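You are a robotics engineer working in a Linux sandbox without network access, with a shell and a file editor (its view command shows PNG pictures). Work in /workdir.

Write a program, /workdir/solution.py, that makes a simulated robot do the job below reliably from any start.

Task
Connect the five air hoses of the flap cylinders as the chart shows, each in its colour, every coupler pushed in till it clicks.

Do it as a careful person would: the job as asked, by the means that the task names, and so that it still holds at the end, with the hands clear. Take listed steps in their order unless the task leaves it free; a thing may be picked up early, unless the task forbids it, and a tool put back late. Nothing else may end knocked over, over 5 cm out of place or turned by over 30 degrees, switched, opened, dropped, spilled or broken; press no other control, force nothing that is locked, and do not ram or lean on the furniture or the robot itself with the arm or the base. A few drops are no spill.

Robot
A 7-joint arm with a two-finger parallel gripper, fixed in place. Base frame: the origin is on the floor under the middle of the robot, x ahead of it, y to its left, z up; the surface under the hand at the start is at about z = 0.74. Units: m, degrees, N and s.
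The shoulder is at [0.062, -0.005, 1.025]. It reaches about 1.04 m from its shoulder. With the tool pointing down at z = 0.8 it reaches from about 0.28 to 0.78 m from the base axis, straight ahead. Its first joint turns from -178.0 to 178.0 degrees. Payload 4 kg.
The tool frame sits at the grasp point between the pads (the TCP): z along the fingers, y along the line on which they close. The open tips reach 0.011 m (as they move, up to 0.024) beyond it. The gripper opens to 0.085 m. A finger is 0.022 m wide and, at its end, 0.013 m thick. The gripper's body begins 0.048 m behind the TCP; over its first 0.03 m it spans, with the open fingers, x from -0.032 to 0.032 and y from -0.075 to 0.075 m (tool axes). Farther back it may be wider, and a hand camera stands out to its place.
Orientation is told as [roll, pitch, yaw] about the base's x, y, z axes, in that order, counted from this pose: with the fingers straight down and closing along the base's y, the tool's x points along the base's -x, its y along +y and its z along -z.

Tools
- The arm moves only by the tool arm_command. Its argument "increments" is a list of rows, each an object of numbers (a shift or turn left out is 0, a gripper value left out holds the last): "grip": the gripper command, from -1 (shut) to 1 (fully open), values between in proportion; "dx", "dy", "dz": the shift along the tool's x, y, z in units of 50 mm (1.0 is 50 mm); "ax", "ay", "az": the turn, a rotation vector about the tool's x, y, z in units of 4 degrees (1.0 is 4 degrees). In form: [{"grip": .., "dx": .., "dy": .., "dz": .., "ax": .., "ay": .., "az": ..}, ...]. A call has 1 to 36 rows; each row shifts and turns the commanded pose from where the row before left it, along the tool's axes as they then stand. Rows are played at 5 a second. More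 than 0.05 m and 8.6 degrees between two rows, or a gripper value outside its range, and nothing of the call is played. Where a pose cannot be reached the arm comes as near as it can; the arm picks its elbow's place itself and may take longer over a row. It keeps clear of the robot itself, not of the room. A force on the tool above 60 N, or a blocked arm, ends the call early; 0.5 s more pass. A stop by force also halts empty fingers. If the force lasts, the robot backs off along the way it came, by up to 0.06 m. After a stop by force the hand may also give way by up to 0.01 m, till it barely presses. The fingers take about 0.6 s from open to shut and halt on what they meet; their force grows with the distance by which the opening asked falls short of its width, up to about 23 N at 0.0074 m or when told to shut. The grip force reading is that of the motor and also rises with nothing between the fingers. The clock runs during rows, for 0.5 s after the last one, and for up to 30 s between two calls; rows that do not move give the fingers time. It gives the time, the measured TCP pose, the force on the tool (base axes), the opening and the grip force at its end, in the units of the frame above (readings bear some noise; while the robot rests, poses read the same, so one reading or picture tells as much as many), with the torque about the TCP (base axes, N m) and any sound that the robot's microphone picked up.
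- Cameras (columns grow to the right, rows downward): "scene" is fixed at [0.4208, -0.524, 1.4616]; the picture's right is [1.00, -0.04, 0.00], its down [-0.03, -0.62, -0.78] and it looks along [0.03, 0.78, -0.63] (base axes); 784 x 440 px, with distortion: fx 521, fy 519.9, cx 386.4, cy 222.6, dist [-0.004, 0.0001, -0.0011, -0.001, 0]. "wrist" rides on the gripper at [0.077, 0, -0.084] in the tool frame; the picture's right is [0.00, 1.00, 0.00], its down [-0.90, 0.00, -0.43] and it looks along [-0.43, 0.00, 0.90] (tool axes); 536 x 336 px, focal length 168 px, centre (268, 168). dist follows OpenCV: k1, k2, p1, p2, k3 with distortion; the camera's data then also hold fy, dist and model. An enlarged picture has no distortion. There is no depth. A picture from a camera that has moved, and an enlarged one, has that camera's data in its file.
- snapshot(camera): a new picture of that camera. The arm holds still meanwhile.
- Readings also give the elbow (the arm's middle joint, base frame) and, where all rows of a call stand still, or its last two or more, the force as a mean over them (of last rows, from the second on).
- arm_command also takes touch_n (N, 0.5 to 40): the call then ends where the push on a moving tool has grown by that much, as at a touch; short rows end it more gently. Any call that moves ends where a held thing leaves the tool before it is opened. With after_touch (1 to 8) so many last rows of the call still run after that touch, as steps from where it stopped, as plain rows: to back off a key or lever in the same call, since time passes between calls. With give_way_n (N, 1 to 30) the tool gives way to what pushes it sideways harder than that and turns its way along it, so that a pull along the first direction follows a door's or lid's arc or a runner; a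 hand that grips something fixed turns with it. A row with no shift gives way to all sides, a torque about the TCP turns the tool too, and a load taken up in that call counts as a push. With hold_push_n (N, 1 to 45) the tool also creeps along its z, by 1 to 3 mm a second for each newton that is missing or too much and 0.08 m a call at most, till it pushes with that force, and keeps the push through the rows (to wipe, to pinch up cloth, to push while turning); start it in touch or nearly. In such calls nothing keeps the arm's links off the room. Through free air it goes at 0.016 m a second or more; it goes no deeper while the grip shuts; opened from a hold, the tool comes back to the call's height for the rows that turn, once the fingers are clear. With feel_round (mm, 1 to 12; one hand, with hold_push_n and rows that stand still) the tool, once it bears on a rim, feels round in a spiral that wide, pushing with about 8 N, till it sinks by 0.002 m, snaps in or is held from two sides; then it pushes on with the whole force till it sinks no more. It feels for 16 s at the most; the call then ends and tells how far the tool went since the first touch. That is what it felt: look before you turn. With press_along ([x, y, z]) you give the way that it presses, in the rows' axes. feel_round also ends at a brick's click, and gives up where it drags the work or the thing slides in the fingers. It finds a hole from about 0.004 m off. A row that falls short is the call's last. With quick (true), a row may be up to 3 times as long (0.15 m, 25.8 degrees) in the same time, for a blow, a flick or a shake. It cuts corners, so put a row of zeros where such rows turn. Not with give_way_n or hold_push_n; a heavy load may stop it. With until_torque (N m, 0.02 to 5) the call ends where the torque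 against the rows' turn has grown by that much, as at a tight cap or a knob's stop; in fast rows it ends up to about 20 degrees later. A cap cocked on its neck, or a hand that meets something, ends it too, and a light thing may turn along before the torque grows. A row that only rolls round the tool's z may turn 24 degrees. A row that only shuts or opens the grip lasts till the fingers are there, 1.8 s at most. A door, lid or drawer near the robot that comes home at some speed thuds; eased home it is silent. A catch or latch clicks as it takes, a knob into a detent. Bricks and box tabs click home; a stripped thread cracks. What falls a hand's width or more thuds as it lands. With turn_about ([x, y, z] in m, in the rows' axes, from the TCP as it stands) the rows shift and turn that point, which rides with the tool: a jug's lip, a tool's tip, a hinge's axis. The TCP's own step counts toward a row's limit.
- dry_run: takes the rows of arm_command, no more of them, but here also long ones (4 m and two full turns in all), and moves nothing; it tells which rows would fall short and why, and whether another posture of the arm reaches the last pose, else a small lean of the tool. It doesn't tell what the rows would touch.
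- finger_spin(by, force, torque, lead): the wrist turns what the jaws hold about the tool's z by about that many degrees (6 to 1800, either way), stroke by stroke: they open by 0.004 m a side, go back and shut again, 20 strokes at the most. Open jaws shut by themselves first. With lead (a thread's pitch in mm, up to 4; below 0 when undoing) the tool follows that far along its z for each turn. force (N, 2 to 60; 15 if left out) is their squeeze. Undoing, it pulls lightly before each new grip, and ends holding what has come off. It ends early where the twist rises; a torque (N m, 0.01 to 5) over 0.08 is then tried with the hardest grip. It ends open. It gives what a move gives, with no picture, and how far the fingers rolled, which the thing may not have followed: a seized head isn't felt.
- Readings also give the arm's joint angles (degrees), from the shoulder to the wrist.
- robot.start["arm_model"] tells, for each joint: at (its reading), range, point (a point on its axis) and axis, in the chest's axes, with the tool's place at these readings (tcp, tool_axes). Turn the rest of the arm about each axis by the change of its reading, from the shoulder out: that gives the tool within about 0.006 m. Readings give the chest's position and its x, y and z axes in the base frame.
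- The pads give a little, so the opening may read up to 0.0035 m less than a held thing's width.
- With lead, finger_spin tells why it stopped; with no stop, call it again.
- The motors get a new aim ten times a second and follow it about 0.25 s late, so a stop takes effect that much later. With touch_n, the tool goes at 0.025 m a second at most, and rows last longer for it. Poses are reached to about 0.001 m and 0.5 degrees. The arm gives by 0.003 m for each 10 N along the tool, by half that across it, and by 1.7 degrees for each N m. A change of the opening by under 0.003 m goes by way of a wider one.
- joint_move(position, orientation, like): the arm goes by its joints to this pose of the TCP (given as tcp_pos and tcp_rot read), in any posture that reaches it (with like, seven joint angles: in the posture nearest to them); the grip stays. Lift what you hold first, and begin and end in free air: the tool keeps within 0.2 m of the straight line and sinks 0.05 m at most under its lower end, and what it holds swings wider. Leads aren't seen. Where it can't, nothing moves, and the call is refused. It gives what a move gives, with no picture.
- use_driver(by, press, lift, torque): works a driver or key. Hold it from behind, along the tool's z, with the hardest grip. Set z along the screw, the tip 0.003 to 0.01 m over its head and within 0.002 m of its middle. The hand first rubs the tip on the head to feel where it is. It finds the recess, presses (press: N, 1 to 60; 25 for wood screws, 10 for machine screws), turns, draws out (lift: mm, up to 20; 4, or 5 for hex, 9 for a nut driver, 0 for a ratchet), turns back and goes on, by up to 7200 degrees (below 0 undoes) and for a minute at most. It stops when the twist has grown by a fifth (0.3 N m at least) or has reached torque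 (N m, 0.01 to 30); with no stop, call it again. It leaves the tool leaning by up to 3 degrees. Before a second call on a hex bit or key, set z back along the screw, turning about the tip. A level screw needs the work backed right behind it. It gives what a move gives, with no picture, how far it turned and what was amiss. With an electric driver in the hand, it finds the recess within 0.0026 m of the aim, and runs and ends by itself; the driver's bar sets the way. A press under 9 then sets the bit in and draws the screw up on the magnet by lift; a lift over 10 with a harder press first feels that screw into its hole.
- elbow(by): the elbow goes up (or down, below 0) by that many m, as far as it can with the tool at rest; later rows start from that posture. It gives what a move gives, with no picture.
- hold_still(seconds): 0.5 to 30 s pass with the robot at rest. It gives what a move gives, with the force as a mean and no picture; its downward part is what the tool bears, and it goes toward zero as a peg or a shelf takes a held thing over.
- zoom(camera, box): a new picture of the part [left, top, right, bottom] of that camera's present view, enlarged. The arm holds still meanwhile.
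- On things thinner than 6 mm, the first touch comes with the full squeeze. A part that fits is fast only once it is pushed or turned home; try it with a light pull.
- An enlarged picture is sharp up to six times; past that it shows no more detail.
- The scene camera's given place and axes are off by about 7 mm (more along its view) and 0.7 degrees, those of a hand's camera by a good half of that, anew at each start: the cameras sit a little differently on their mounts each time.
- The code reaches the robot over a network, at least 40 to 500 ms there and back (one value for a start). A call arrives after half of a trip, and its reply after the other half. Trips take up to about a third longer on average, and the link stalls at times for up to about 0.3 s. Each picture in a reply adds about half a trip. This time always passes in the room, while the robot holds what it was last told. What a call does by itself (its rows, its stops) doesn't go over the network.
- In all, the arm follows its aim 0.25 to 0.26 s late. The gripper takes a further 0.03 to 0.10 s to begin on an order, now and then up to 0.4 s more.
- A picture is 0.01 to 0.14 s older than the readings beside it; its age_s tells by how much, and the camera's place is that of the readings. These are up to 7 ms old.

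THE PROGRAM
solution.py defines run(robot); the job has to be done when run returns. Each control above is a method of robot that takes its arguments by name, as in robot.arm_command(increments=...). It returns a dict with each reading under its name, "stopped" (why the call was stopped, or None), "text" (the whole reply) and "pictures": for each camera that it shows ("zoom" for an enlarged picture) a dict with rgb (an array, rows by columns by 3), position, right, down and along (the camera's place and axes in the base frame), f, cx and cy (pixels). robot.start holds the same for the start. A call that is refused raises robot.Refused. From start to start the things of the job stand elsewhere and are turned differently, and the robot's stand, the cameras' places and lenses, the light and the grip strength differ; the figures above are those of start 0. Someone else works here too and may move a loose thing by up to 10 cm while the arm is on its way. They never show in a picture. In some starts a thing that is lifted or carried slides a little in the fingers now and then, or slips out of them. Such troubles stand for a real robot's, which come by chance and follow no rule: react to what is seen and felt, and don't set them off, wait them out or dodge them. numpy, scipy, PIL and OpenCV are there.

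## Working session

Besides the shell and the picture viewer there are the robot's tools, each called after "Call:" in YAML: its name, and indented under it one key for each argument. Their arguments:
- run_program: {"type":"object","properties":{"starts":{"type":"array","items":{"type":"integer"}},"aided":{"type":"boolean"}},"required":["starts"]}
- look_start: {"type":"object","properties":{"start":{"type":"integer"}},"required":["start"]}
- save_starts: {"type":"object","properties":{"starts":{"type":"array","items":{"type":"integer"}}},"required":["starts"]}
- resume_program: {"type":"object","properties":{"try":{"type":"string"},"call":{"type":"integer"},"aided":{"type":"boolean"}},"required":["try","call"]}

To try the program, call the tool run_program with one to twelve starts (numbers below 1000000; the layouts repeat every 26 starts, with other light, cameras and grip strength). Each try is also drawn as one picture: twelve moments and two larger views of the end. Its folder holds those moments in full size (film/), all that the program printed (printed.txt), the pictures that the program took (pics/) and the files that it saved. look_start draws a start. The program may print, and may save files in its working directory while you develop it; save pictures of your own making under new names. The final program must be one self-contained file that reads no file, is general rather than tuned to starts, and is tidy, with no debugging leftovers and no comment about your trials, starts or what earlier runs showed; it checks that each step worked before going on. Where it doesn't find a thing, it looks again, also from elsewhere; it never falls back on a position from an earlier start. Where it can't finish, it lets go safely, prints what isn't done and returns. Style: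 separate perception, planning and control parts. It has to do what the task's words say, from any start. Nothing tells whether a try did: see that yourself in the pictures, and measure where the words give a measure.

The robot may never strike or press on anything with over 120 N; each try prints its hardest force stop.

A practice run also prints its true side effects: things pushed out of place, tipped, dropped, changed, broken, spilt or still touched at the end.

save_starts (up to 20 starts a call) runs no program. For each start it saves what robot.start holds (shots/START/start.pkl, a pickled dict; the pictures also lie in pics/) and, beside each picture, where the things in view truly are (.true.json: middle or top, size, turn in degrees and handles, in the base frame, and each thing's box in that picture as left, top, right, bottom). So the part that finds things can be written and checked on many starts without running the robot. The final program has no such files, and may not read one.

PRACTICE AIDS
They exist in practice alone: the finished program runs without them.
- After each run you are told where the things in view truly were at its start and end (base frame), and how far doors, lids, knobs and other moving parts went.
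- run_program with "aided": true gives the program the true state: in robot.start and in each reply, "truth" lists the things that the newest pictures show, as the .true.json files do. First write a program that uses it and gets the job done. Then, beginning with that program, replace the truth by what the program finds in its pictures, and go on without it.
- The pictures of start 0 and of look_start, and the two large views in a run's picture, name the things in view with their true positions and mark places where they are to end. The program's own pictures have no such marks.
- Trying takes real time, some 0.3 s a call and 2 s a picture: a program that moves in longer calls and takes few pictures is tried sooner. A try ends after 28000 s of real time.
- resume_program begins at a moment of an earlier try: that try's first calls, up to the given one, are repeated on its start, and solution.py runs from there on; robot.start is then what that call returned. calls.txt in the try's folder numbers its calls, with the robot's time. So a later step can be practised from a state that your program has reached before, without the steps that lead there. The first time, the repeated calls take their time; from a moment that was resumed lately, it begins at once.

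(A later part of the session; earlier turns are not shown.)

Call:
run_program:
  starts: [0,1,4,8,9,12,13,15,18,21,23,24]
  aided: true

```text
start 0: the program ran to its end; ended at 1381 s after 638 calls; force stops 0; side effects: none; picture: runs/014_start0/film.png
truly, at the start (base frame, m): air hose middle [0.185, 0.451, 0.744]; hose coupler middle [0.052, 0.586, 0.747], turned 49.0 degrees; hose coupler middle [0.311, 0.309, 0.747], turned -139.0 degrees; air hose middle [0.245, 0.457, 0.744]; hose coupler middle [0.106, 0.586, 0.747], turned 54.0 degrees; hose coupler middle [0.379, 0.322, 0.747], turned -138.0 degrees; air hose middle [0.386, 0.419, 0.744]; hose coupler middle [0.24, 0.54, 0.747], turned 53.0 degrees; hose coupler middle [0.529, 0.294, 0.747], turned -134.0 degrees; air hose middle [0.542, 0.119, 0.745]; hose coupler middle [0.452, 0.286, 0.747], turned 29.0 degrees; hose coupler middle [0.616, -0.055, 0.747], turned -158.0 degrees; air hose middle [0.616, 0.084, 0.744]; hose coupler middle [0.474, 0.209, 0.747], turned 53.0 degrees; hose coupler middle [0.747, -0.054, 0.747], turned -143.0 degrees; hose chart middle [0.811, 0.477, 0.873], turned -44.0 degrees
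truly, at the end (base frame, m): air hose middle [0.501, 0.49, 0.89]; hose coupler middle [0.484, 0.576, 0.802], turned -114.0 degrees; hose coupler middle [0.533, 0.393, 0.801], turned 116.0 degrees; air hose middle [0.482, 0.5, 0.878]; hose coupler middle [0.402, 0.523, 0.801], turned 23.0 degrees; hose coupler middle [0.503, 0.423, 0.801], turned 141.0 degrees; air hose middle [0.427, 0.551, 0.866]; hose coupler middle [0.319, 0.608, 0.801], turned 18.0 degrees; hose coupler middle [0.472, 0.454, 0.801], turned -150.0 degrees; air hose middle [0.633, 0.302, 0.901]; hose coupler middle [0.596, 0.33, 0.801], turned 137.0 degrees; hose coupler middle [0.665, 0.261, 0.801], turned -131.0 degrees; air hose middle [0.653, 0.269, 0.876]; hose coupler middle [0.565, 0.361, 0.801], turned 84.0 degrees; hose coupler middle [0.749, 0.177, 0.801], turned -95.0 degrees
found the rig from 31 sightings of its ports
the chart shows: red hose from IN to AIR; yellow hose from left ROD to A; yellow hose from C to right ROD; blue hose from left REAR to B; blue hose from D to right REAR
a red coupler clicked into IN
a red coupler clicked into AIR
a yellow coupler clicked into left ROD
a yellow coupler clicked into A
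a blue coupler clicked into left REAR
laid a blue hose out anew
a blue coupler clicked into B
a blue coupler clicked into right REAR
a blue coupler clicked into D
a yellow coupler clicked into right ROD
a yellow coupler clicked into C
the coupler in AIR has come out
the fingers didn't get hold
the fingers didn't get hold
there is no room for the fingers
no way to take the red hose from IN to AIR
laid a red hose out anew
the coupler in IN has come out
a red coupler clicked into AIR
laid a red hose out anew
a red coupler clicked into IN
done: all five hoses are connected

start 1: the program ran to its end; ended at 1211 s after 737 calls; force stops 0; side effects: none; picture: runs/014_start1/film.png
truly, at the start (base frame, m): air hose middle [0.119, 0.478, 0.744]; hose coupler middle [-0.006, 0.621, 0.747], turned 46.0 degrees; hose coupler middle [0.237, 0.33, 0.747], turned -145.0 degrees; air hose middle [0.194, 0.533, 0.744]; hose coupler middle [0.091, 0.691, 0.747], turned -150.0 degrees; hose coupler middle [0.275, 0.362, 0.747], turned -160.0 degrees; air hose middle [0.286, 0.454, 0.746]; hose coupler middle [0.119, 0.537, 0.747], turned -103.0 degrees; hose coupler middle [0.423, 0.327, 0.747], turned 37.0 degrees; air hose middle [0.511, 0.164, 0.744]; hose coupler middle [0.379, 0.3, 0.747], turned 50.0 degrees; hose coupler middle [0.637, 0.022, 0.747], turned -141.0 degrees; air hose middle [0.436, 0.109, 0.744]; hose coupler middle [0.289, 0.229, 0.747], turned 51.0 degrees; hose coupler middle [0.577, -0.018, 0.747], turned -132.0 degrees
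truly, at the end (base frame, m): air hose middle [0.119, 0.478, 0.744]; hose coupler middle [-0.006, 0.621, 0.747], turned 46.0 degrees; hose coupler middle [0.237, 0.33, 0.747], turned -145.0 degrees; air hose middle [0.383, 0.479, 0.899]; hose coupler middle [0.332, 0.523, 0.801], turned 30.0 degrees; hose coupler middle [0.432, 0.424, 0.801], turned -91.0 degrees; air hose middle [0.329, 0.535, 0.889]; hose coupler middle [0.248, 0.608, 0.801], turned -43.0 degrees; hose coupler middle [0.401, 0.454, 0.801], turned -97.0 degrees; air hose middle [0.566, 0.3, 0.901]; hose coupler middle [0.525, 0.33, 0.801], turned -3.0 degrees; hose coupler middle [0.594, 0.262, 0.801], turned -173.0 degrees; air hose middle [0.584, 0.27, 0.877]; hose coupler middle [0.494, 0.361, 0.801], turned 100.0 degrees; hose coupler middle [0.678, 0.177, 0.801], turned -91.0 degrees
found the rig from 33 sightings of its ports
the chart shows: red hose from IN to AIR; yellow hose from left ROD to A; yellow hose from C to right ROD; blue hose from left REAR to B; blue hose from D to right REAR
no way to take the red hose from IN to AIR
no way to take the red hose from IN to AIR
no way to take the red hose from IN to AIR
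no way to take the red hose from IN to AIR
no way to take the red hose from IN to AIR
a yellow coupler clicked into left ROD
a yellow coupler clicked into A
a blue coupler clicked into B
a blue coupler clicked into left REAR
a blue coupler clicked into D
a blue coupler clicked into right REAR
a yellow coupler clicked into right ROD
a yellow coupler clicked into C
no way to take the red hose from IN to AIR
no way to take the red hose from IN to AIR
no way to take the red hose from IN to AIR
no way to take the red hose from IN to AIR
not done: red hose from IN to AIR

start 4: the program ran to its end; ended at 1051 s after 526 calls; force stops 0; side effects: none; picture: runs/014_start4/film.png
truly, at the start (base frame, m): air hose middle [0.149, 0.39, 0.744]; hose coupler middle [0.016, 0.524, 0.747], turned 49.0 degrees; hose coupler middle [0.276, 0.248, 0.747], turned -139.0 degrees; air hose middle [0.16, 0.496, 0.744]; hose coupler middle [0.023, 0.627, 0.747], turned 51.0 degrees; hose coupler middle [0.29, 0.358, 0.747], turned -140.0 degrees; air hose middle [0.326, 0.401, 0.744]; hose coupler middle [0.181, 0.524, 0.747], turned 50.0 degrees; hose coupler middle [0.464, 0.272, 0.747], turned -133.0 degrees; air hose middle [0.571, 0.126, 0.749]; hose coupler middle [0.505, 0.298, 0.753], turned -163.0 degrees; hose coupler middle [0.691, -0.016, 0.747], turned 43.0 degrees; air hose middle [0.502, 0.179, 0.744]; hose coupler middle [0.354, 0.297, 0.747], turned 47.0 degrees; hose coupler middle [0.644, 0.054, 0.747], turned -131.0 degrees
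truly, at the end (base frame, m): air hose middle [0.44, 0.488, 0.893]; hose coupler middle [0.414, 0.576, 0.801], turned 61.0 degrees; hose coupler middle [0.463, 0.393, 0.801], turned -77.0 degrees; air hose middle [0.382, 0.472, 0.899]; hose coupler middle [0.333, 0.523, 0.801], turned 13.0 degrees; hose coupler middle [0.432, 0.423, 0.801], turned 144.0 degrees; air hose middle [0.33, 0.535, 0.889]; hose coupler middle [0.248, 0.608, 0.801], turned 16.0 degrees; hose coupler middle [0.401, 0.455, 0.801], turned -153.0 degrees; air hose middle [0.561, 0.294, 0.902]; hose coupler middle [0.525, 0.33, 0.801], turned -60.0 degrees; hose coupler middle [0.594, 0.262, 0.801], turned 55.0 degrees; air hose middle [0.592, 0.272, 0.876]; hose coupler middle [0.495, 0.361, 0.801], turned 29.0 degrees; hose coupler middle [0.679, 0.177, 0.801], turned -180.0 degrees
found the rig from 31 sightings of its ports
the chart shows: red hose from IN to AIR; yellow hose from C to right ROD; yellow hose from left ROD to A; blue hose from D to right REAR; blue hose from left REAR to B
laid a red hose out anew
laid a red hose out anew
laid a red hose out anew
laid a red hose out anew
a red coupler clicked into IN
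a red coupler clicked into AIR
a yellow coupler clicked into left ROD
a yellow coupler clicked into A
a blue coupler clicked into left REAR
a blue coupler clicked into B
a yellow coupler clicked into C
a yellow coupler clicked into right ROD
a blue coupler clicked into right REAR
laid a blue hose out anew
a blue coupler clicked into D
done: all five hoses are connected

start 8: the program ran to its end; ended at 1275 s after 568 calls; force stops 0; side effects: none; picture: runs/014_start8/film.png
truly, at the start (base frame, m): air hose middle [0.283, 0.249, 0.744]; hose coupler middle [0.153, 0.387, 0.747], turned 47.0 degrees; hose coupler middle [0.406, 0.105, 0.747], turned -140.0 degrees; air hose middle [0.33, 0.418, 0.744]; hose coupler middle [0.195, 0.55, 0.747], turned 52.0 degrees; hose coupler middle [0.459, 0.278, 0.747], turned -140.0 degrees; air hose middle [0.346, 0.284, 0.744]; hose coupler middle [0.239, 0.44, 0.747], turned 35.0 degrees; hose coupler middle [0.446, 0.122, 0.747], turned -148.0 degrees; air hose middle [0.705, 0.043, 0.744]; hose coupler middle [0.567, 0.173, 0.747], turned 53.0 degrees; hose coupler middle [0.836, -0.094, 0.747], turned -139.0 degrees; air hose middle [0.682, -0.074, 0.744]; hose coupler middle [0.514, 0.014, 0.747], turned 63.0 degrees; hose coupler middle [0.846, -0.17, 0.747], turned -120.0 degrees
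truly, at the end (base frame, m): air hose middle [0.56, 0.338, 0.886]; hose coupler middle [0.555, 0.434, 0.802], turned 178.0 degrees; hose coupler middle [0.604, 0.251, 0.802], turned -93.0 degrees; air hose middle [0.518, 0.365, 0.881]; hose coupler middle [0.473, 0.381, 0.801], turned 13.0 degrees; hose coupler middle [0.573, 0.282, 0.801], turned -123.0 degrees; air hose middle [0.479, 0.394, 0.888]; hose coupler middle [0.389, 0.466, 0.801], turned 0.0 degrees; hose coupler middle [0.543, 0.314, 0.801], turned 171.0 degrees; air hose middle [0.704, 0.163, 0.901]; hose coupler middle [0.667, 0.189, 0.801], turned 44.0 degrees; hose coupler middle [0.735, 0.12, 0.801], turned -98.0 degrees; air hose middle [0.726, 0.128, 0.876]; hose coupler middle [0.636, 0.219, 0.801], turned 95.0 degrees; hose coupler middle [0.82, 0.036, 0.801], turned -111.0 degrees
found the rig from 30 sightings of its ports
the chart shows: red hose from IN to AIR; yellow hose from left ROD to A; yellow hose from C to right ROD; blue hose from left REAR to B; blue hose from D to right REAR
a red coupler clicked into IN
a red coupler clicked into AIR
a yellow coupler clicked into left ROD
a yellow coupler clicked into A
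a blue coupler clicked into left REAR
a blue coupler clicked into B
a blue coupler clicked into right REAR
a blue coupler clicked into D
laid a yellow hose out anew
a yellow coupler clicked into right ROD
a yellow coupler clicked into C
the coupler in AIR has come out
laid a red hose out anew
laid a red hose out anew
laid a red hose out anew
laid a red hose out anew
laid a red hose out anew
a red coupler clicked into AIR
done: all five hoses are connected

start 9: the program ran to its end; ended at 877 s after 334 calls; force stops 0; side effects: none; picture: runs/014_start9/film.png
truly, at the start (base frame, m): air hose middle [0.266, 0.353, 0.744]; hose coupler middle [0.124, 0.479, 0.747], turned 52.0 degrees; hose coupler middle [0.402, 0.22, 0.747], turned -135.0 degrees; air hose middle [0.37, 0.44, 0.744]; hose coupler middle [0.254, 0.586, 0.747], turned -143.0 degrees; hose coupler middle [0.443, 0.268, 0.747], turned 162.0 degrees; air hose middle [0.315, 0.401, 0.746]; hose coupler middle [0.164, 0.514, 0.747], turned -124.0 degrees; hose coupler middle [0.479, 0.304, 0.747], turned 56.0 degrees; air hose middle [0.635, 0.045, 0.744]; hose coupler middle [0.547, 0.213, 0.747], turned -157.0 degrees; hose coupler middle [0.726, -0.121, 0.747], turned -149.0 degrees; air hose middle [0.683, 0.068, 0.748]; hose coupler middle [0.504, 0.117, 0.747], turned 81.0 degrees; hose coupler middle [0.833, -0.04, 0.747], turned -135.0 degrees
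truly, at the end (base frame, m): air hose middle [0.578, 0.415, 0.893]; hose coupler middle [0.555, 0.505, 0.801], turned 94.0 degrees; hose coupler middle [0.605, 0.321, 0.801], turned -89.0 degrees; air hose middle [0.524, 0.406, 0.899]; hose coupler middle [0.474, 0.453, 0.801], turned 64.0 degrees; hose coupler middle [0.574, 0.353, 0.801], turned -127.0 degrees; air hose middle [0.468, 0.462, 0.888]; hose coupler middle [0.389, 0.537, 0.801], turned -61.0 degrees; hose coupler middle [0.542, 0.384, 0.801], turned 42.0 degrees; air hose middle [0.697, 0.228, 0.901]; hose coupler middle [0.667, 0.259, 0.801], turned 85.0 degrees; hose coupler middle [0.736, 0.191, 0.801], turned -111.0 degrees; air hose middle [0.729, 0.202, 0.875]; hose coupler middle [0.636, 0.291, 0.801], turned -178.0 degrees; hose coupler middle [0.82, 0.106, 0.801], turned -162.0 degrees
found the rig from 29 sightings of its ports
the chart shows: red hose from IN to AIR; yellow hose from left ROD to A; yellow hose from C to right ROD; blue hose from left REAR to B; blue hose from D to right REAR
a red coupler clicked into IN
a red coupler clicked into AIR
a yellow coupler clicked into A
a yellow coupler clicked into left ROD
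a blue coupler clicked into B
a blue coupler clicked into left REAR
a yellow coupler clicked into right ROD
a yellow coupler clicked into C
a blue coupler clicked into right REAR
a blue coupler clicked into D
done: all five hoses are connected

start 12: the program ran to its end; ended at 746 s after 356 calls; force stops 0; side effects: none; picture: runs/014_start12/film.png
truly, at the start (base frame, m): air hose middle [0.338, 0.212, 0.747]; hose coupler middle [0.158, 0.269, 0.747], turned 73.0 degrees; hose coupler middle [0.509, 0.13, 0.747], turned -118.0 degrees; air hose middle [0.259, 0.341, 0.747]; hose coupler middle [0.123, 0.473, 0.747], turned -135.0 degrees; hose coupler middle [0.407, 0.222, 0.747], turned 53.0 degrees; air hose middle [0.257, 0.236, 0.744]; hose coupler middle [0.149, 0.392, 0.747], turned 41.0 degrees; hose coupler middle [0.372, 0.086, 0.747], turned -139.0 degrees; air hose middle [0.589, 0.089, 0.744]; hose coupler middle [0.453, 0.221, 0.747], turned 59.0 degrees; hose coupler middle [0.719, -0.05, 0.747], turned -141.0 degrees; air hose middle [0.583, -0.089, 0.744]; hose coupler middle [0.435, 0.03, 0.747], turned 52.0 degrees; hose coupler middle [0.725, -0.215, 0.747], turned -131.0 degrees
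truly, at the end (base frame, m): air hose middle [0.505, 0.343, 0.893]; hose coupler middle [0.484, 0.435, 0.801], turned 156.0 degrees; hose coupler middle [0.534, 0.251, 0.801], turned -121.0 degrees; air hose middle [0.457, 0.339, 0.899]; hose coupler middle [0.403, 0.382, 0.801], turned -16.0 degrees; hose coupler middle [0.503, 0.282, 0.801], turned -57.0 degrees; air hose middle [0.398, 0.39, 0.889]; hose coupler middle [0.318, 0.467, 0.801], turned -11.0 degrees; hose coupler middle [0.472, 0.313, 0.801], turned 178.0 degrees; air hose middle [0.635, 0.166, 0.901]; hose coupler middle [0.596, 0.189, 0.801], turned 51.0 degrees; hose coupler middle [0.665, 0.12, 0.801], turned -89.0 degrees; air hose middle [0.656, 0.129, 0.876]; hose coupler middle [0.565, 0.22, 0.801], turned 82.0 degrees; hose coupler middle [0.749, 0.036, 0.801], turned -97.0 degrees
found the rig from 28 sightings of its ports
the chart shows: red hose from IN to AIR; yellow hose from C to right ROD; yellow hose from left ROD to A; blue hose from D to right REAR; blue hose from left REAR to B
a red coupler clicked into IN
a red coupler clicked into AIR
a blue coupler clicked into B
a blue coupler clicked into left REAR
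a yellow coupler clicked into left ROD
a yellow coupler clicked into A
a blue coupler clicked into right REAR
a blue coupler clicked into D
a yellow coupler clicked into right ROD
a yellow coupler clicked into C
done: all five hoses are connected

start 13: the program ran to its end; ended at 796 s after 334 calls; force stops 0; side effects: none; picture: runs/014_start13/film.png
truly, at the start (base frame, m): air hose middle [0.223, 0.487, 0.744]; hose coupler middle [0.081, 0.613, 0.747], turned 48.0 degrees; hose coupler middle [0.358, 0.354, 0.747], turned -134.0 degrees; air hose middle [0.368, 0.497, 0.746]; hose coupler middle [0.205, 0.59, 0.747], turned -26.0 degrees; hose coupler middle [0.503, 0.367, 0.747], turned 42.0 degrees; air hose middle [0.275, 0.564, 0.744]; hose coupler middle [0.141, 0.687, 0.747], turned -135.0 degrees; hose coupler middle [0.339, 0.395, 0.75], turned 101.0 degrees; air hose middle [0.524, 0.281, 0.744]; hose coupler middle [0.386, 0.41, 0.747], turned -155.0 degrees; hose coupler middle [0.654, 0.143, 0.747], turned -141.0 degrees; air hose middle [0.628, 0.128, 0.744]; hose coupler middle [0.478, 0.243, 0.747], turned 52.0 degrees; hose coupler middle [0.773, 0.006, 0.747], turned -131.0 degrees
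truly, at the end (base frame, m): air hose middle [0.509, 0.558, 0.893]; hose coupler middle [0.484, 0.647, 0.801], turned 70.0 degrees; hose coupler middle [0.534, 0.463, 0.801], turned -93.0 degrees; air hose middle [0.459, 0.547, 0.899]; hose coupler middle [0.404, 0.594, 0.801], turned 6.0 degrees; hose coupler middle [0.503, 0.494, 0.801], turned -152.0 degrees; air hose middle [0.399, 0.602, 0.888]; hose coupler middle [0.319, 0.679, 0.801], turned 3.0 degrees; hose coupler middle [0.472, 0.525, 0.8], turned 145.0 degrees; air hose middle [0.627, 0.371, 0.902]; hose coupler middle [0.596, 0.401, 0.801], turned 114.0 degrees; hose coupler middle [0.665, 0.333, 0.802], turned -107.0 degrees; air hose middle [0.662, 0.348, 0.876]; hose coupler middle [0.565, 0.432, 0.801], turned 113.0 degrees; hose coupler middle [0.749, 0.248, 0.801], turned -99.0 degrees
found the rig from 30 sightings of its ports
the chart shows: red hose from IN to AIR; yellow hose from left ROD to A; yellow hose from C to right ROD; blue hose from left REAR to B; blue hose from D to right REAR
a red coupler clicked into IN
a red coupler clicked into AIR
a blue coupler clicked into left REAR
a blue coupler clicked into B
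a yellow coupler clicked into left ROD
a yellow coupler clicked into A
a yellow coupler clicked into right ROD
a yellow coupler clicked into C
a blue coupler clicked into right REAR
a blue coupler clicked into D
done: all five hoses are connected

start 15: the program ran to its end; ended at 57 s after 20 calls; force stops 0; side effects: none; picture: runs/014_start15/film.png
truly, at the start (base frame, m): air hose middle [0.242, 0.405, 0.744]; hose coupler middle [0.104, 0.536, 0.747], turned 51.0 degrees; hose coupler middle [0.373, 0.268, 0.747], turned -137.0 degrees; air hose middle [0.226, 0.482, 0.744]; hose coupler middle [0.083, 0.606, 0.747], turned 55.0 degrees; hose coupler middle [0.363, 0.351, 0.747], turned -136.0 degrees; air hose middle [0.318, 0.471, 0.744]; hose coupler middle [0.195, 0.615, 0.747], turned 41.0 degrees; hose coupler middle [0.434, 0.321, 0.747], turned -142.0 degrees; air hose middle [0.672, 0.242, 0.775]; hose coupler middle [0.493, 0.243, 0.749], turned -94.0 degrees; hose coupler middle [0.832, 0.317, 0.749], turned 119.0 degrees; air hose middle [0.64, 0.085, 0.747]; hose coupler middle [0.507, 0.22, 0.747], turned -129.0 degrees; hose coupler middle [0.765, -0.058, 0.747], turned 36.0 degrees
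truly, at the end (base frame, m): air hose middle [0.242, 0.405, 0.744]; hose coupler middle [0.104, 0.536, 0.747], turned 51.0 degrees; hose coupler middle [0.373, 0.268, 0.747], turned -137.0 degrees; air hose middle [0.226, 0.482, 0.744]; hose coupler middle [0.083, 0.606, 0.747], turned 55.0 degrees; hose coupler middle [0.363, 0.351, 0.747], turned -136.0 degrees; air hose middle [0.318, 0.471, 0.744]; hose coupler middle [0.195, 0.615, 0.747], turned 41.0 degrees; hose coupler middle [0.434, 0.321, 0.747], turned -142.0 degrees; air hose middle [0.672, 0.242, 0.775]; hose coupler middle [0.493, 0.243, 0.749], turned -94.0 degrees; hose coupler middle [0.832, 0.317, 0.749], turned 119.0 degrees; air hose middle [0.64, 0.085, 0.747]; hose coupler middle [0.507, 0.22, 0.747], turned -129.0 degrees; hose coupler middle [0.765, -0.058, 0.747], turned 36.0 degrees
found the rig from 29 sightings of its ports
not done: no hose is connected, as the chart wasn't made out

start 18: the program ran to its end; ended at 1284 s after 471 calls; force stops 0; side effects: none; picture: runs/014_start18/film.png
truly, at the start (base frame, m): air hose middle [0.266, 0.453, 0.746]; hose coupler middle [0.137, 0.586, 0.747], turned -126.0 degrees; hose coupler middle [0.349, 0.286, 0.747], turned -49.0 degrees; air hose middle [0.331, 0.392, 0.745]; hose coupler middle [0.221, 0.546, 0.748], turned -37.0 degrees; hose coupler middle [0.433, 0.232, 0.747], turned -149.0 degrees; air hose middle [0.31, 0.575, 0.744]; hose coupler middle [0.185, 0.717, 0.747], turned 42.0 degrees; hose coupler middle [0.428, 0.427, 0.747], turned -141.0 degrees; air hose middle [0.569, 0.178, 0.744]; hose coupler middle [0.422, 0.298, 0.747], turned 46.0 degrees; hose coupler middle [0.719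, 0.063, 0.747], turned -130.0 degrees; air hose middle [0.599, 0.142, 0.746]; hose coupler middle [0.505, 0.307, 0.748], turned 26.0 degrees; hose coupler middle [0.692, -0.024, 0.748], turned -147.0 degrees
truly, at the end (base frame, m): air hose middle [0.52, 0.518, 0.89]; hose coupler middle [0.569, 0.428, 0.802], turned 102.0 degrees; hose coupler middle [0.519, 0.611, 0.802], turned -89.0 degrees; air hose middle [0.498, 0.506, 0.899]; hose coupler middle [0.538, 0.459, 0.801], turned 130.0 degrees; hose coupler middle [0.439, 0.558, 0.802], turned -154.0 degrees; air hose middle [0.429, 0.565, 0.889]; hose coupler middle [0.354, 0.643, 0.801], turned 7.0 degrees; hose coupler middle [0.507, 0.49, 0.801], turned -161.0 degrees; air hose middle [0.673, 0.335, 0.901]; hose coupler middle [0.631, 0.366, 0.801], turned 8.0 degrees; hose coupler middle [0.7, 0.297, 0.801], turned -140.0 degrees; air hose middle [0.692, 0.305, 0.877]; hose coupler middle [0.6, 0.396, 0.801], turned 66.0 degrees; hose coupler middle [0.785, 0.212, 0.801], turned -106.0 degrees
found the rig from 32 sightings of its ports
the chart shows: red hose from IN to AIR; yellow hose from left ROD to A; yellow hose from C to right ROD; blue hose from left REAR to B; blue hose from D to right REAR
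laid a red hose out anew
a red coupler clicked into IN
a red coupler clicked into AIR
a yellow coupler clicked into left ROD
a yellow coupler clicked into A
laid a blue hose out anew
laid a blue hose out anew
a blue coupler clicked into left REAR
no way to take the blue hose from left REAR to B
no way to take the blue hose from left REAR to B
laid a blue hose out anew
a blue coupler clicked into D
a blue coupler clicked into right REAR
a yellow coupler clicked into right ROD
a yellow coupler clicked into C
a blue coupler clicked into B
done: all five hoses are connected

start 21: the program ran to its end; ended at 1029 s after 454 calls; force stops 0; side effects: none; picture: runs/014_start21/film.png
truly, at the start (base frame, m): air hose middle [0.217, 0.352, 0.744]; hose coupler middle [0.072, 0.475, 0.747], turned 54.0 degrees; hose coupler middle [0.355, 0.222, 0.747], turned -134.0 degrees; air hose middle [0.397, 0.312, 0.746]; hose coupler middle [0.235, 0.408, 0.747], turned -30.0 degrees; hose coupler middle [0.539, 0.189, 0.747], turned 47.0 degrees; air hose middle [0.334, 0.341, 0.745]; hose coupler middle [0.206, 0.481, 0.748], turned -114.0 degrees; hose coupler middle [0.448, 0.189, 0.748], turned 12.0 degrees; air hose middle [0.569, 0.061, 0.744]; hose coupler middle [0.425, 0.184, 0.747], turned 62.0 degrees; hose coupler middle [0.708, -0.069, 0.747], turned -137.0 degrees; air hose middle [0.718, -0.034, 0.744]; hose coupler middle [0.604, 0.117, 0.747], turned 40.0 degrees; hose coupler middle [0.825, -0.19, 0.747], turned -144.0 degrees
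truly, at the end (base frame, m): air hose middle [0.545, 0.381, 0.894]; hose coupler middle [0.52, 0.47, 0.801], turned 84.0 degrees; hose coupler middle [0.569, 0.286, 0.801], turned -87.0 degrees; air hose middle [0.492, 0.37, 0.899]; hose coupler middle [0.438, 0.417, 0.801], turned 4.0 degrees; hose coupler middle [0.538, 0.317, 0.801], turned -147.0 degrees; air hose middle [0.429, 0.425, 0.888]; hose coupler middle [0.354, 0.502, 0.801], turned -164.0 degrees; hose coupler middle [0.507, 0.348, 0.801], turned -21.0 degrees; air hose middle [0.662, 0.191, 0.902]; hose coupler middle [0.631, 0.224, 0.801], turned 79.0 degrees; hose coupler middle [0.7, 0.155, 0.801], turned -105.0 degrees; air hose middle [0.696, 0.169, 0.877]; hose coupler middle [0.601, 0.255, 0.801], turned 69.0 degrees; hose coupler middle [0.784, 0.071, 0.801], turned -105.0 degrees
found the rig from 31 sightings of its ports
the chart shows: red hose from IN to AIR; yellow hose from C to right ROD; yellow hose from left ROD to A; blue hose from D to right REAR; blue hose from left REAR to B
laid a red hose out anew
laid a red hose out anew
a red coupler clicked into IN
a red coupler clicked into AIR
a blue coupler clicked into left REAR
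a blue coupler clicked into B
a yellow coupler clicked into left ROD
a yellow coupler clicked into A
a yellow coupler clicked into right ROD
a yellow coupler clicked into C
a blue coupler clicked into right REAR
a blue coupler clicked into D
done: all five hoses are connected

start 23: the program ran to its end; ended at 964 s after 440 calls; force stops 0; side effects: none; picture: runs/014_start23/film.png
truly, at the start (base frame, m): air hose middle [0.297, 0.547, 0.772]; hose coupler middle [0.13, 0.629, 0.747], turned -121.0 degrees; hose coupler middle [0.474, 0.502, 0.771], turned 93.0 degrees; air hose middle [0.323, 0.315, 0.744]; hose coupler middle [0.205, 0.463, 0.747], turned 34.0 degrees; hose coupler middle [0.449, 0.173, 0.747], turned -135.0 degrees; air hose middle [0.39, 0.385, 0.744]; hose coupler middle [0.26, 0.523, 0.747], turned 52.0 degrees; hose coupler middle [0.515, 0.242, 0.747], turned -144.0 degrees; air hose middle [0.623, 0.091, 0.744]; hose coupler middle [0.484, 0.221, 0.747], turned 53.0 degrees; hose coupler middle [0.755, -0.044, 0.747], turned -138.0 degrees; air hose middle [0.785, 0.019, 0.744]; hose coupler middle [0.653, 0.155, 0.747], turned 45.0 degrees; hose coupler middle [0.911, -0.123, 0.747], turned -138.0 degrees
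truly, at the end (base frame, m): air hose middle [0.579, 0.411, 0.894]; hose coupler middle [0.555, 0.505, 0.802], turned -64.0 degrees; hose coupler middle [0.605, 0.322, 0.801], turned 56.0 degrees; air hose middle [0.521, 0.405, 0.899]; hose coupler middle [0.473, 0.452, 0.801], turned 103.0 degrees; hose coupler middle [0.573, 0.353, 0.801], turned -120.0 degrees; air hose middle [0.469, 0.462, 0.889]; hose coupler middle [0.389, 0.537, 0.801], turned 7.0 degrees; hose coupler middle [0.542, 0.384, 0.801], turned -162.0 degrees; air hose middle [0.704, 0.233, 0.901]; hose coupler middle [0.666, 0.259, 0.801], turned 61.0 degrees; hose coupler middle [0.735, 0.191, 0.801], turned -94.0 degrees; air hose middle [0.726, 0.198, 0.876]; hose coupler middle [0.636, 0.29, 0.801], turned 75.0 degrees; hose coupler middle [0.82, 0.106, 0.801], turned -119.0 degrees
found the rig from 31 sightings of its ports
the chart shows: red hose from IN to AIR; yellow hose from left ROD to A; yellow hose from C to right ROD; blue hose from left REAR to B; blue hose from D to right REAR
laid a red hose out anew
laid a red hose out anew
a red coupler clicked into IN
a red coupler clicked into AIR
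a yellow coupler clicked into left ROD
a yellow coupler clicked into A
a blue coupler clicked into B
a blue coupler clicked into left REAR
a blue coupler clicked into right REAR
a blue coupler clicked into D
a yellow coupler clicked into right ROD
a yellow coupler clicked into C
done: all five hoses are connected

start 24: the program ran to its end; ended at 1763 s after 860 calls; force stops 0; side effects: none; picture: runs/014_start24/film.png
truly, at the start (base frame, m): air hose middle [0.144, 0.348, 0.744]; hose coupler middle [-0.012, 0.456, 0.747], turned 59.0 degrees; hose coupler middle [0.294, 0.232, 0.747], turned -128.0 degrees; air hose middle [0.231, 0.434, 0.744]; hose coupler middle [0.124, 0.591, 0.747], turned 63.0 degrees; hose coupler middle [0.33, 0.273, 0.747], turned -153.0 degrees; air hose middle [0.268, 0.348, 0.744]; hose coupler middle [0.164, 0.506, 0.747], turned 36.0 degrees; hose coupler middle [0.365, 0.185, 0.747], turned -149.0 degrees; air hose middle [0.655, -0.12, 0.743]; hose coupler middle [0.545, -0.25, 0.688], turned 42.0 degrees; hose coupler middle [0.801, -0.004, 0.748], turned 78.0 degrees; air hose middle [0.578, -0.005, 0.749]; hose coupler middle [0.441, 0.126, 0.747], turned -131.0 degrees; hose coupler middle [0.719, -0.131, 0.747], turned 50.0 degrees
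truly, at the end (base frame, m): air hose middle [0.474, 0.382, 0.893]; hose coupler middle [0.449, 0.47, 0.801], turned 82.0 degrees; hose coupler middle [0.498, 0.286, 0.801], turned -34.0 degrees; air hose middle [0.542, 0.246, 0.836]; hose coupler middle [0.561, 0.224, 0.801], turned 10.0 degrees; hose coupler middle [0.467, 0.317, 0.802], turned 117.0 degrees; air hose middle [0.361, 0.423, 0.888]; hose coupler middle [0.283, 0.502, 0.802], turned 106.0 degrees; hose coupler middle [0.436, 0.349, 0.803], turned -93.0 degrees; air hose middle [0.554, -0.121, 0.72]; hose coupler middle [0.453, -0.113, 0.586], turned 108.0 degrees; hose coupler middle [0.724, -0.134, 0.747], turned -94.0 degrees; air hose middle [0.627, 0.171, 0.875]; hose coupler middle [0.529, 0.255, 0.801], turned 11.0 degrees; hose coupler middle [0.714, 0.071, 0.801], turned -81.0 degrees
found the rig from 27 sightings of its ports
the chart shows: red hose from IN to AIR; yellow hose from C to right ROD; yellow hose from left ROD to A; blue hose from D to right REAR; blue hose from left REAR to B
laid a red hose out anew
a red coupler clicked into IN
a red coupler clicked into AIR
a yellow coupler clicked into A
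laid a yellow hose out anew
a yellow coupler clicked into left ROD
a blue coupler clicked into left REAR
a blue coupler clicked into B
a yellow coupler clicked into C
a yellow coupler clicked into right ROD
a blue coupler clicked into D
the coupler in left REAR has come out
the coupler in IN has come out
the coupler in C has come out
the fingers didn't get hold
a red coupler clicked into IN
the fingers didn't get hold
the fingers didn't get hold
the fingers didn't get hold
laid a yellow hose out anew
the coupler didn't go into C
a yellow coupler clicked into C
the fingers didn't get hold
the fingers didn't get hold
the fingers didn't get hold
not done: blue hose from D to right REAR; blue hose from left REAR to B
```

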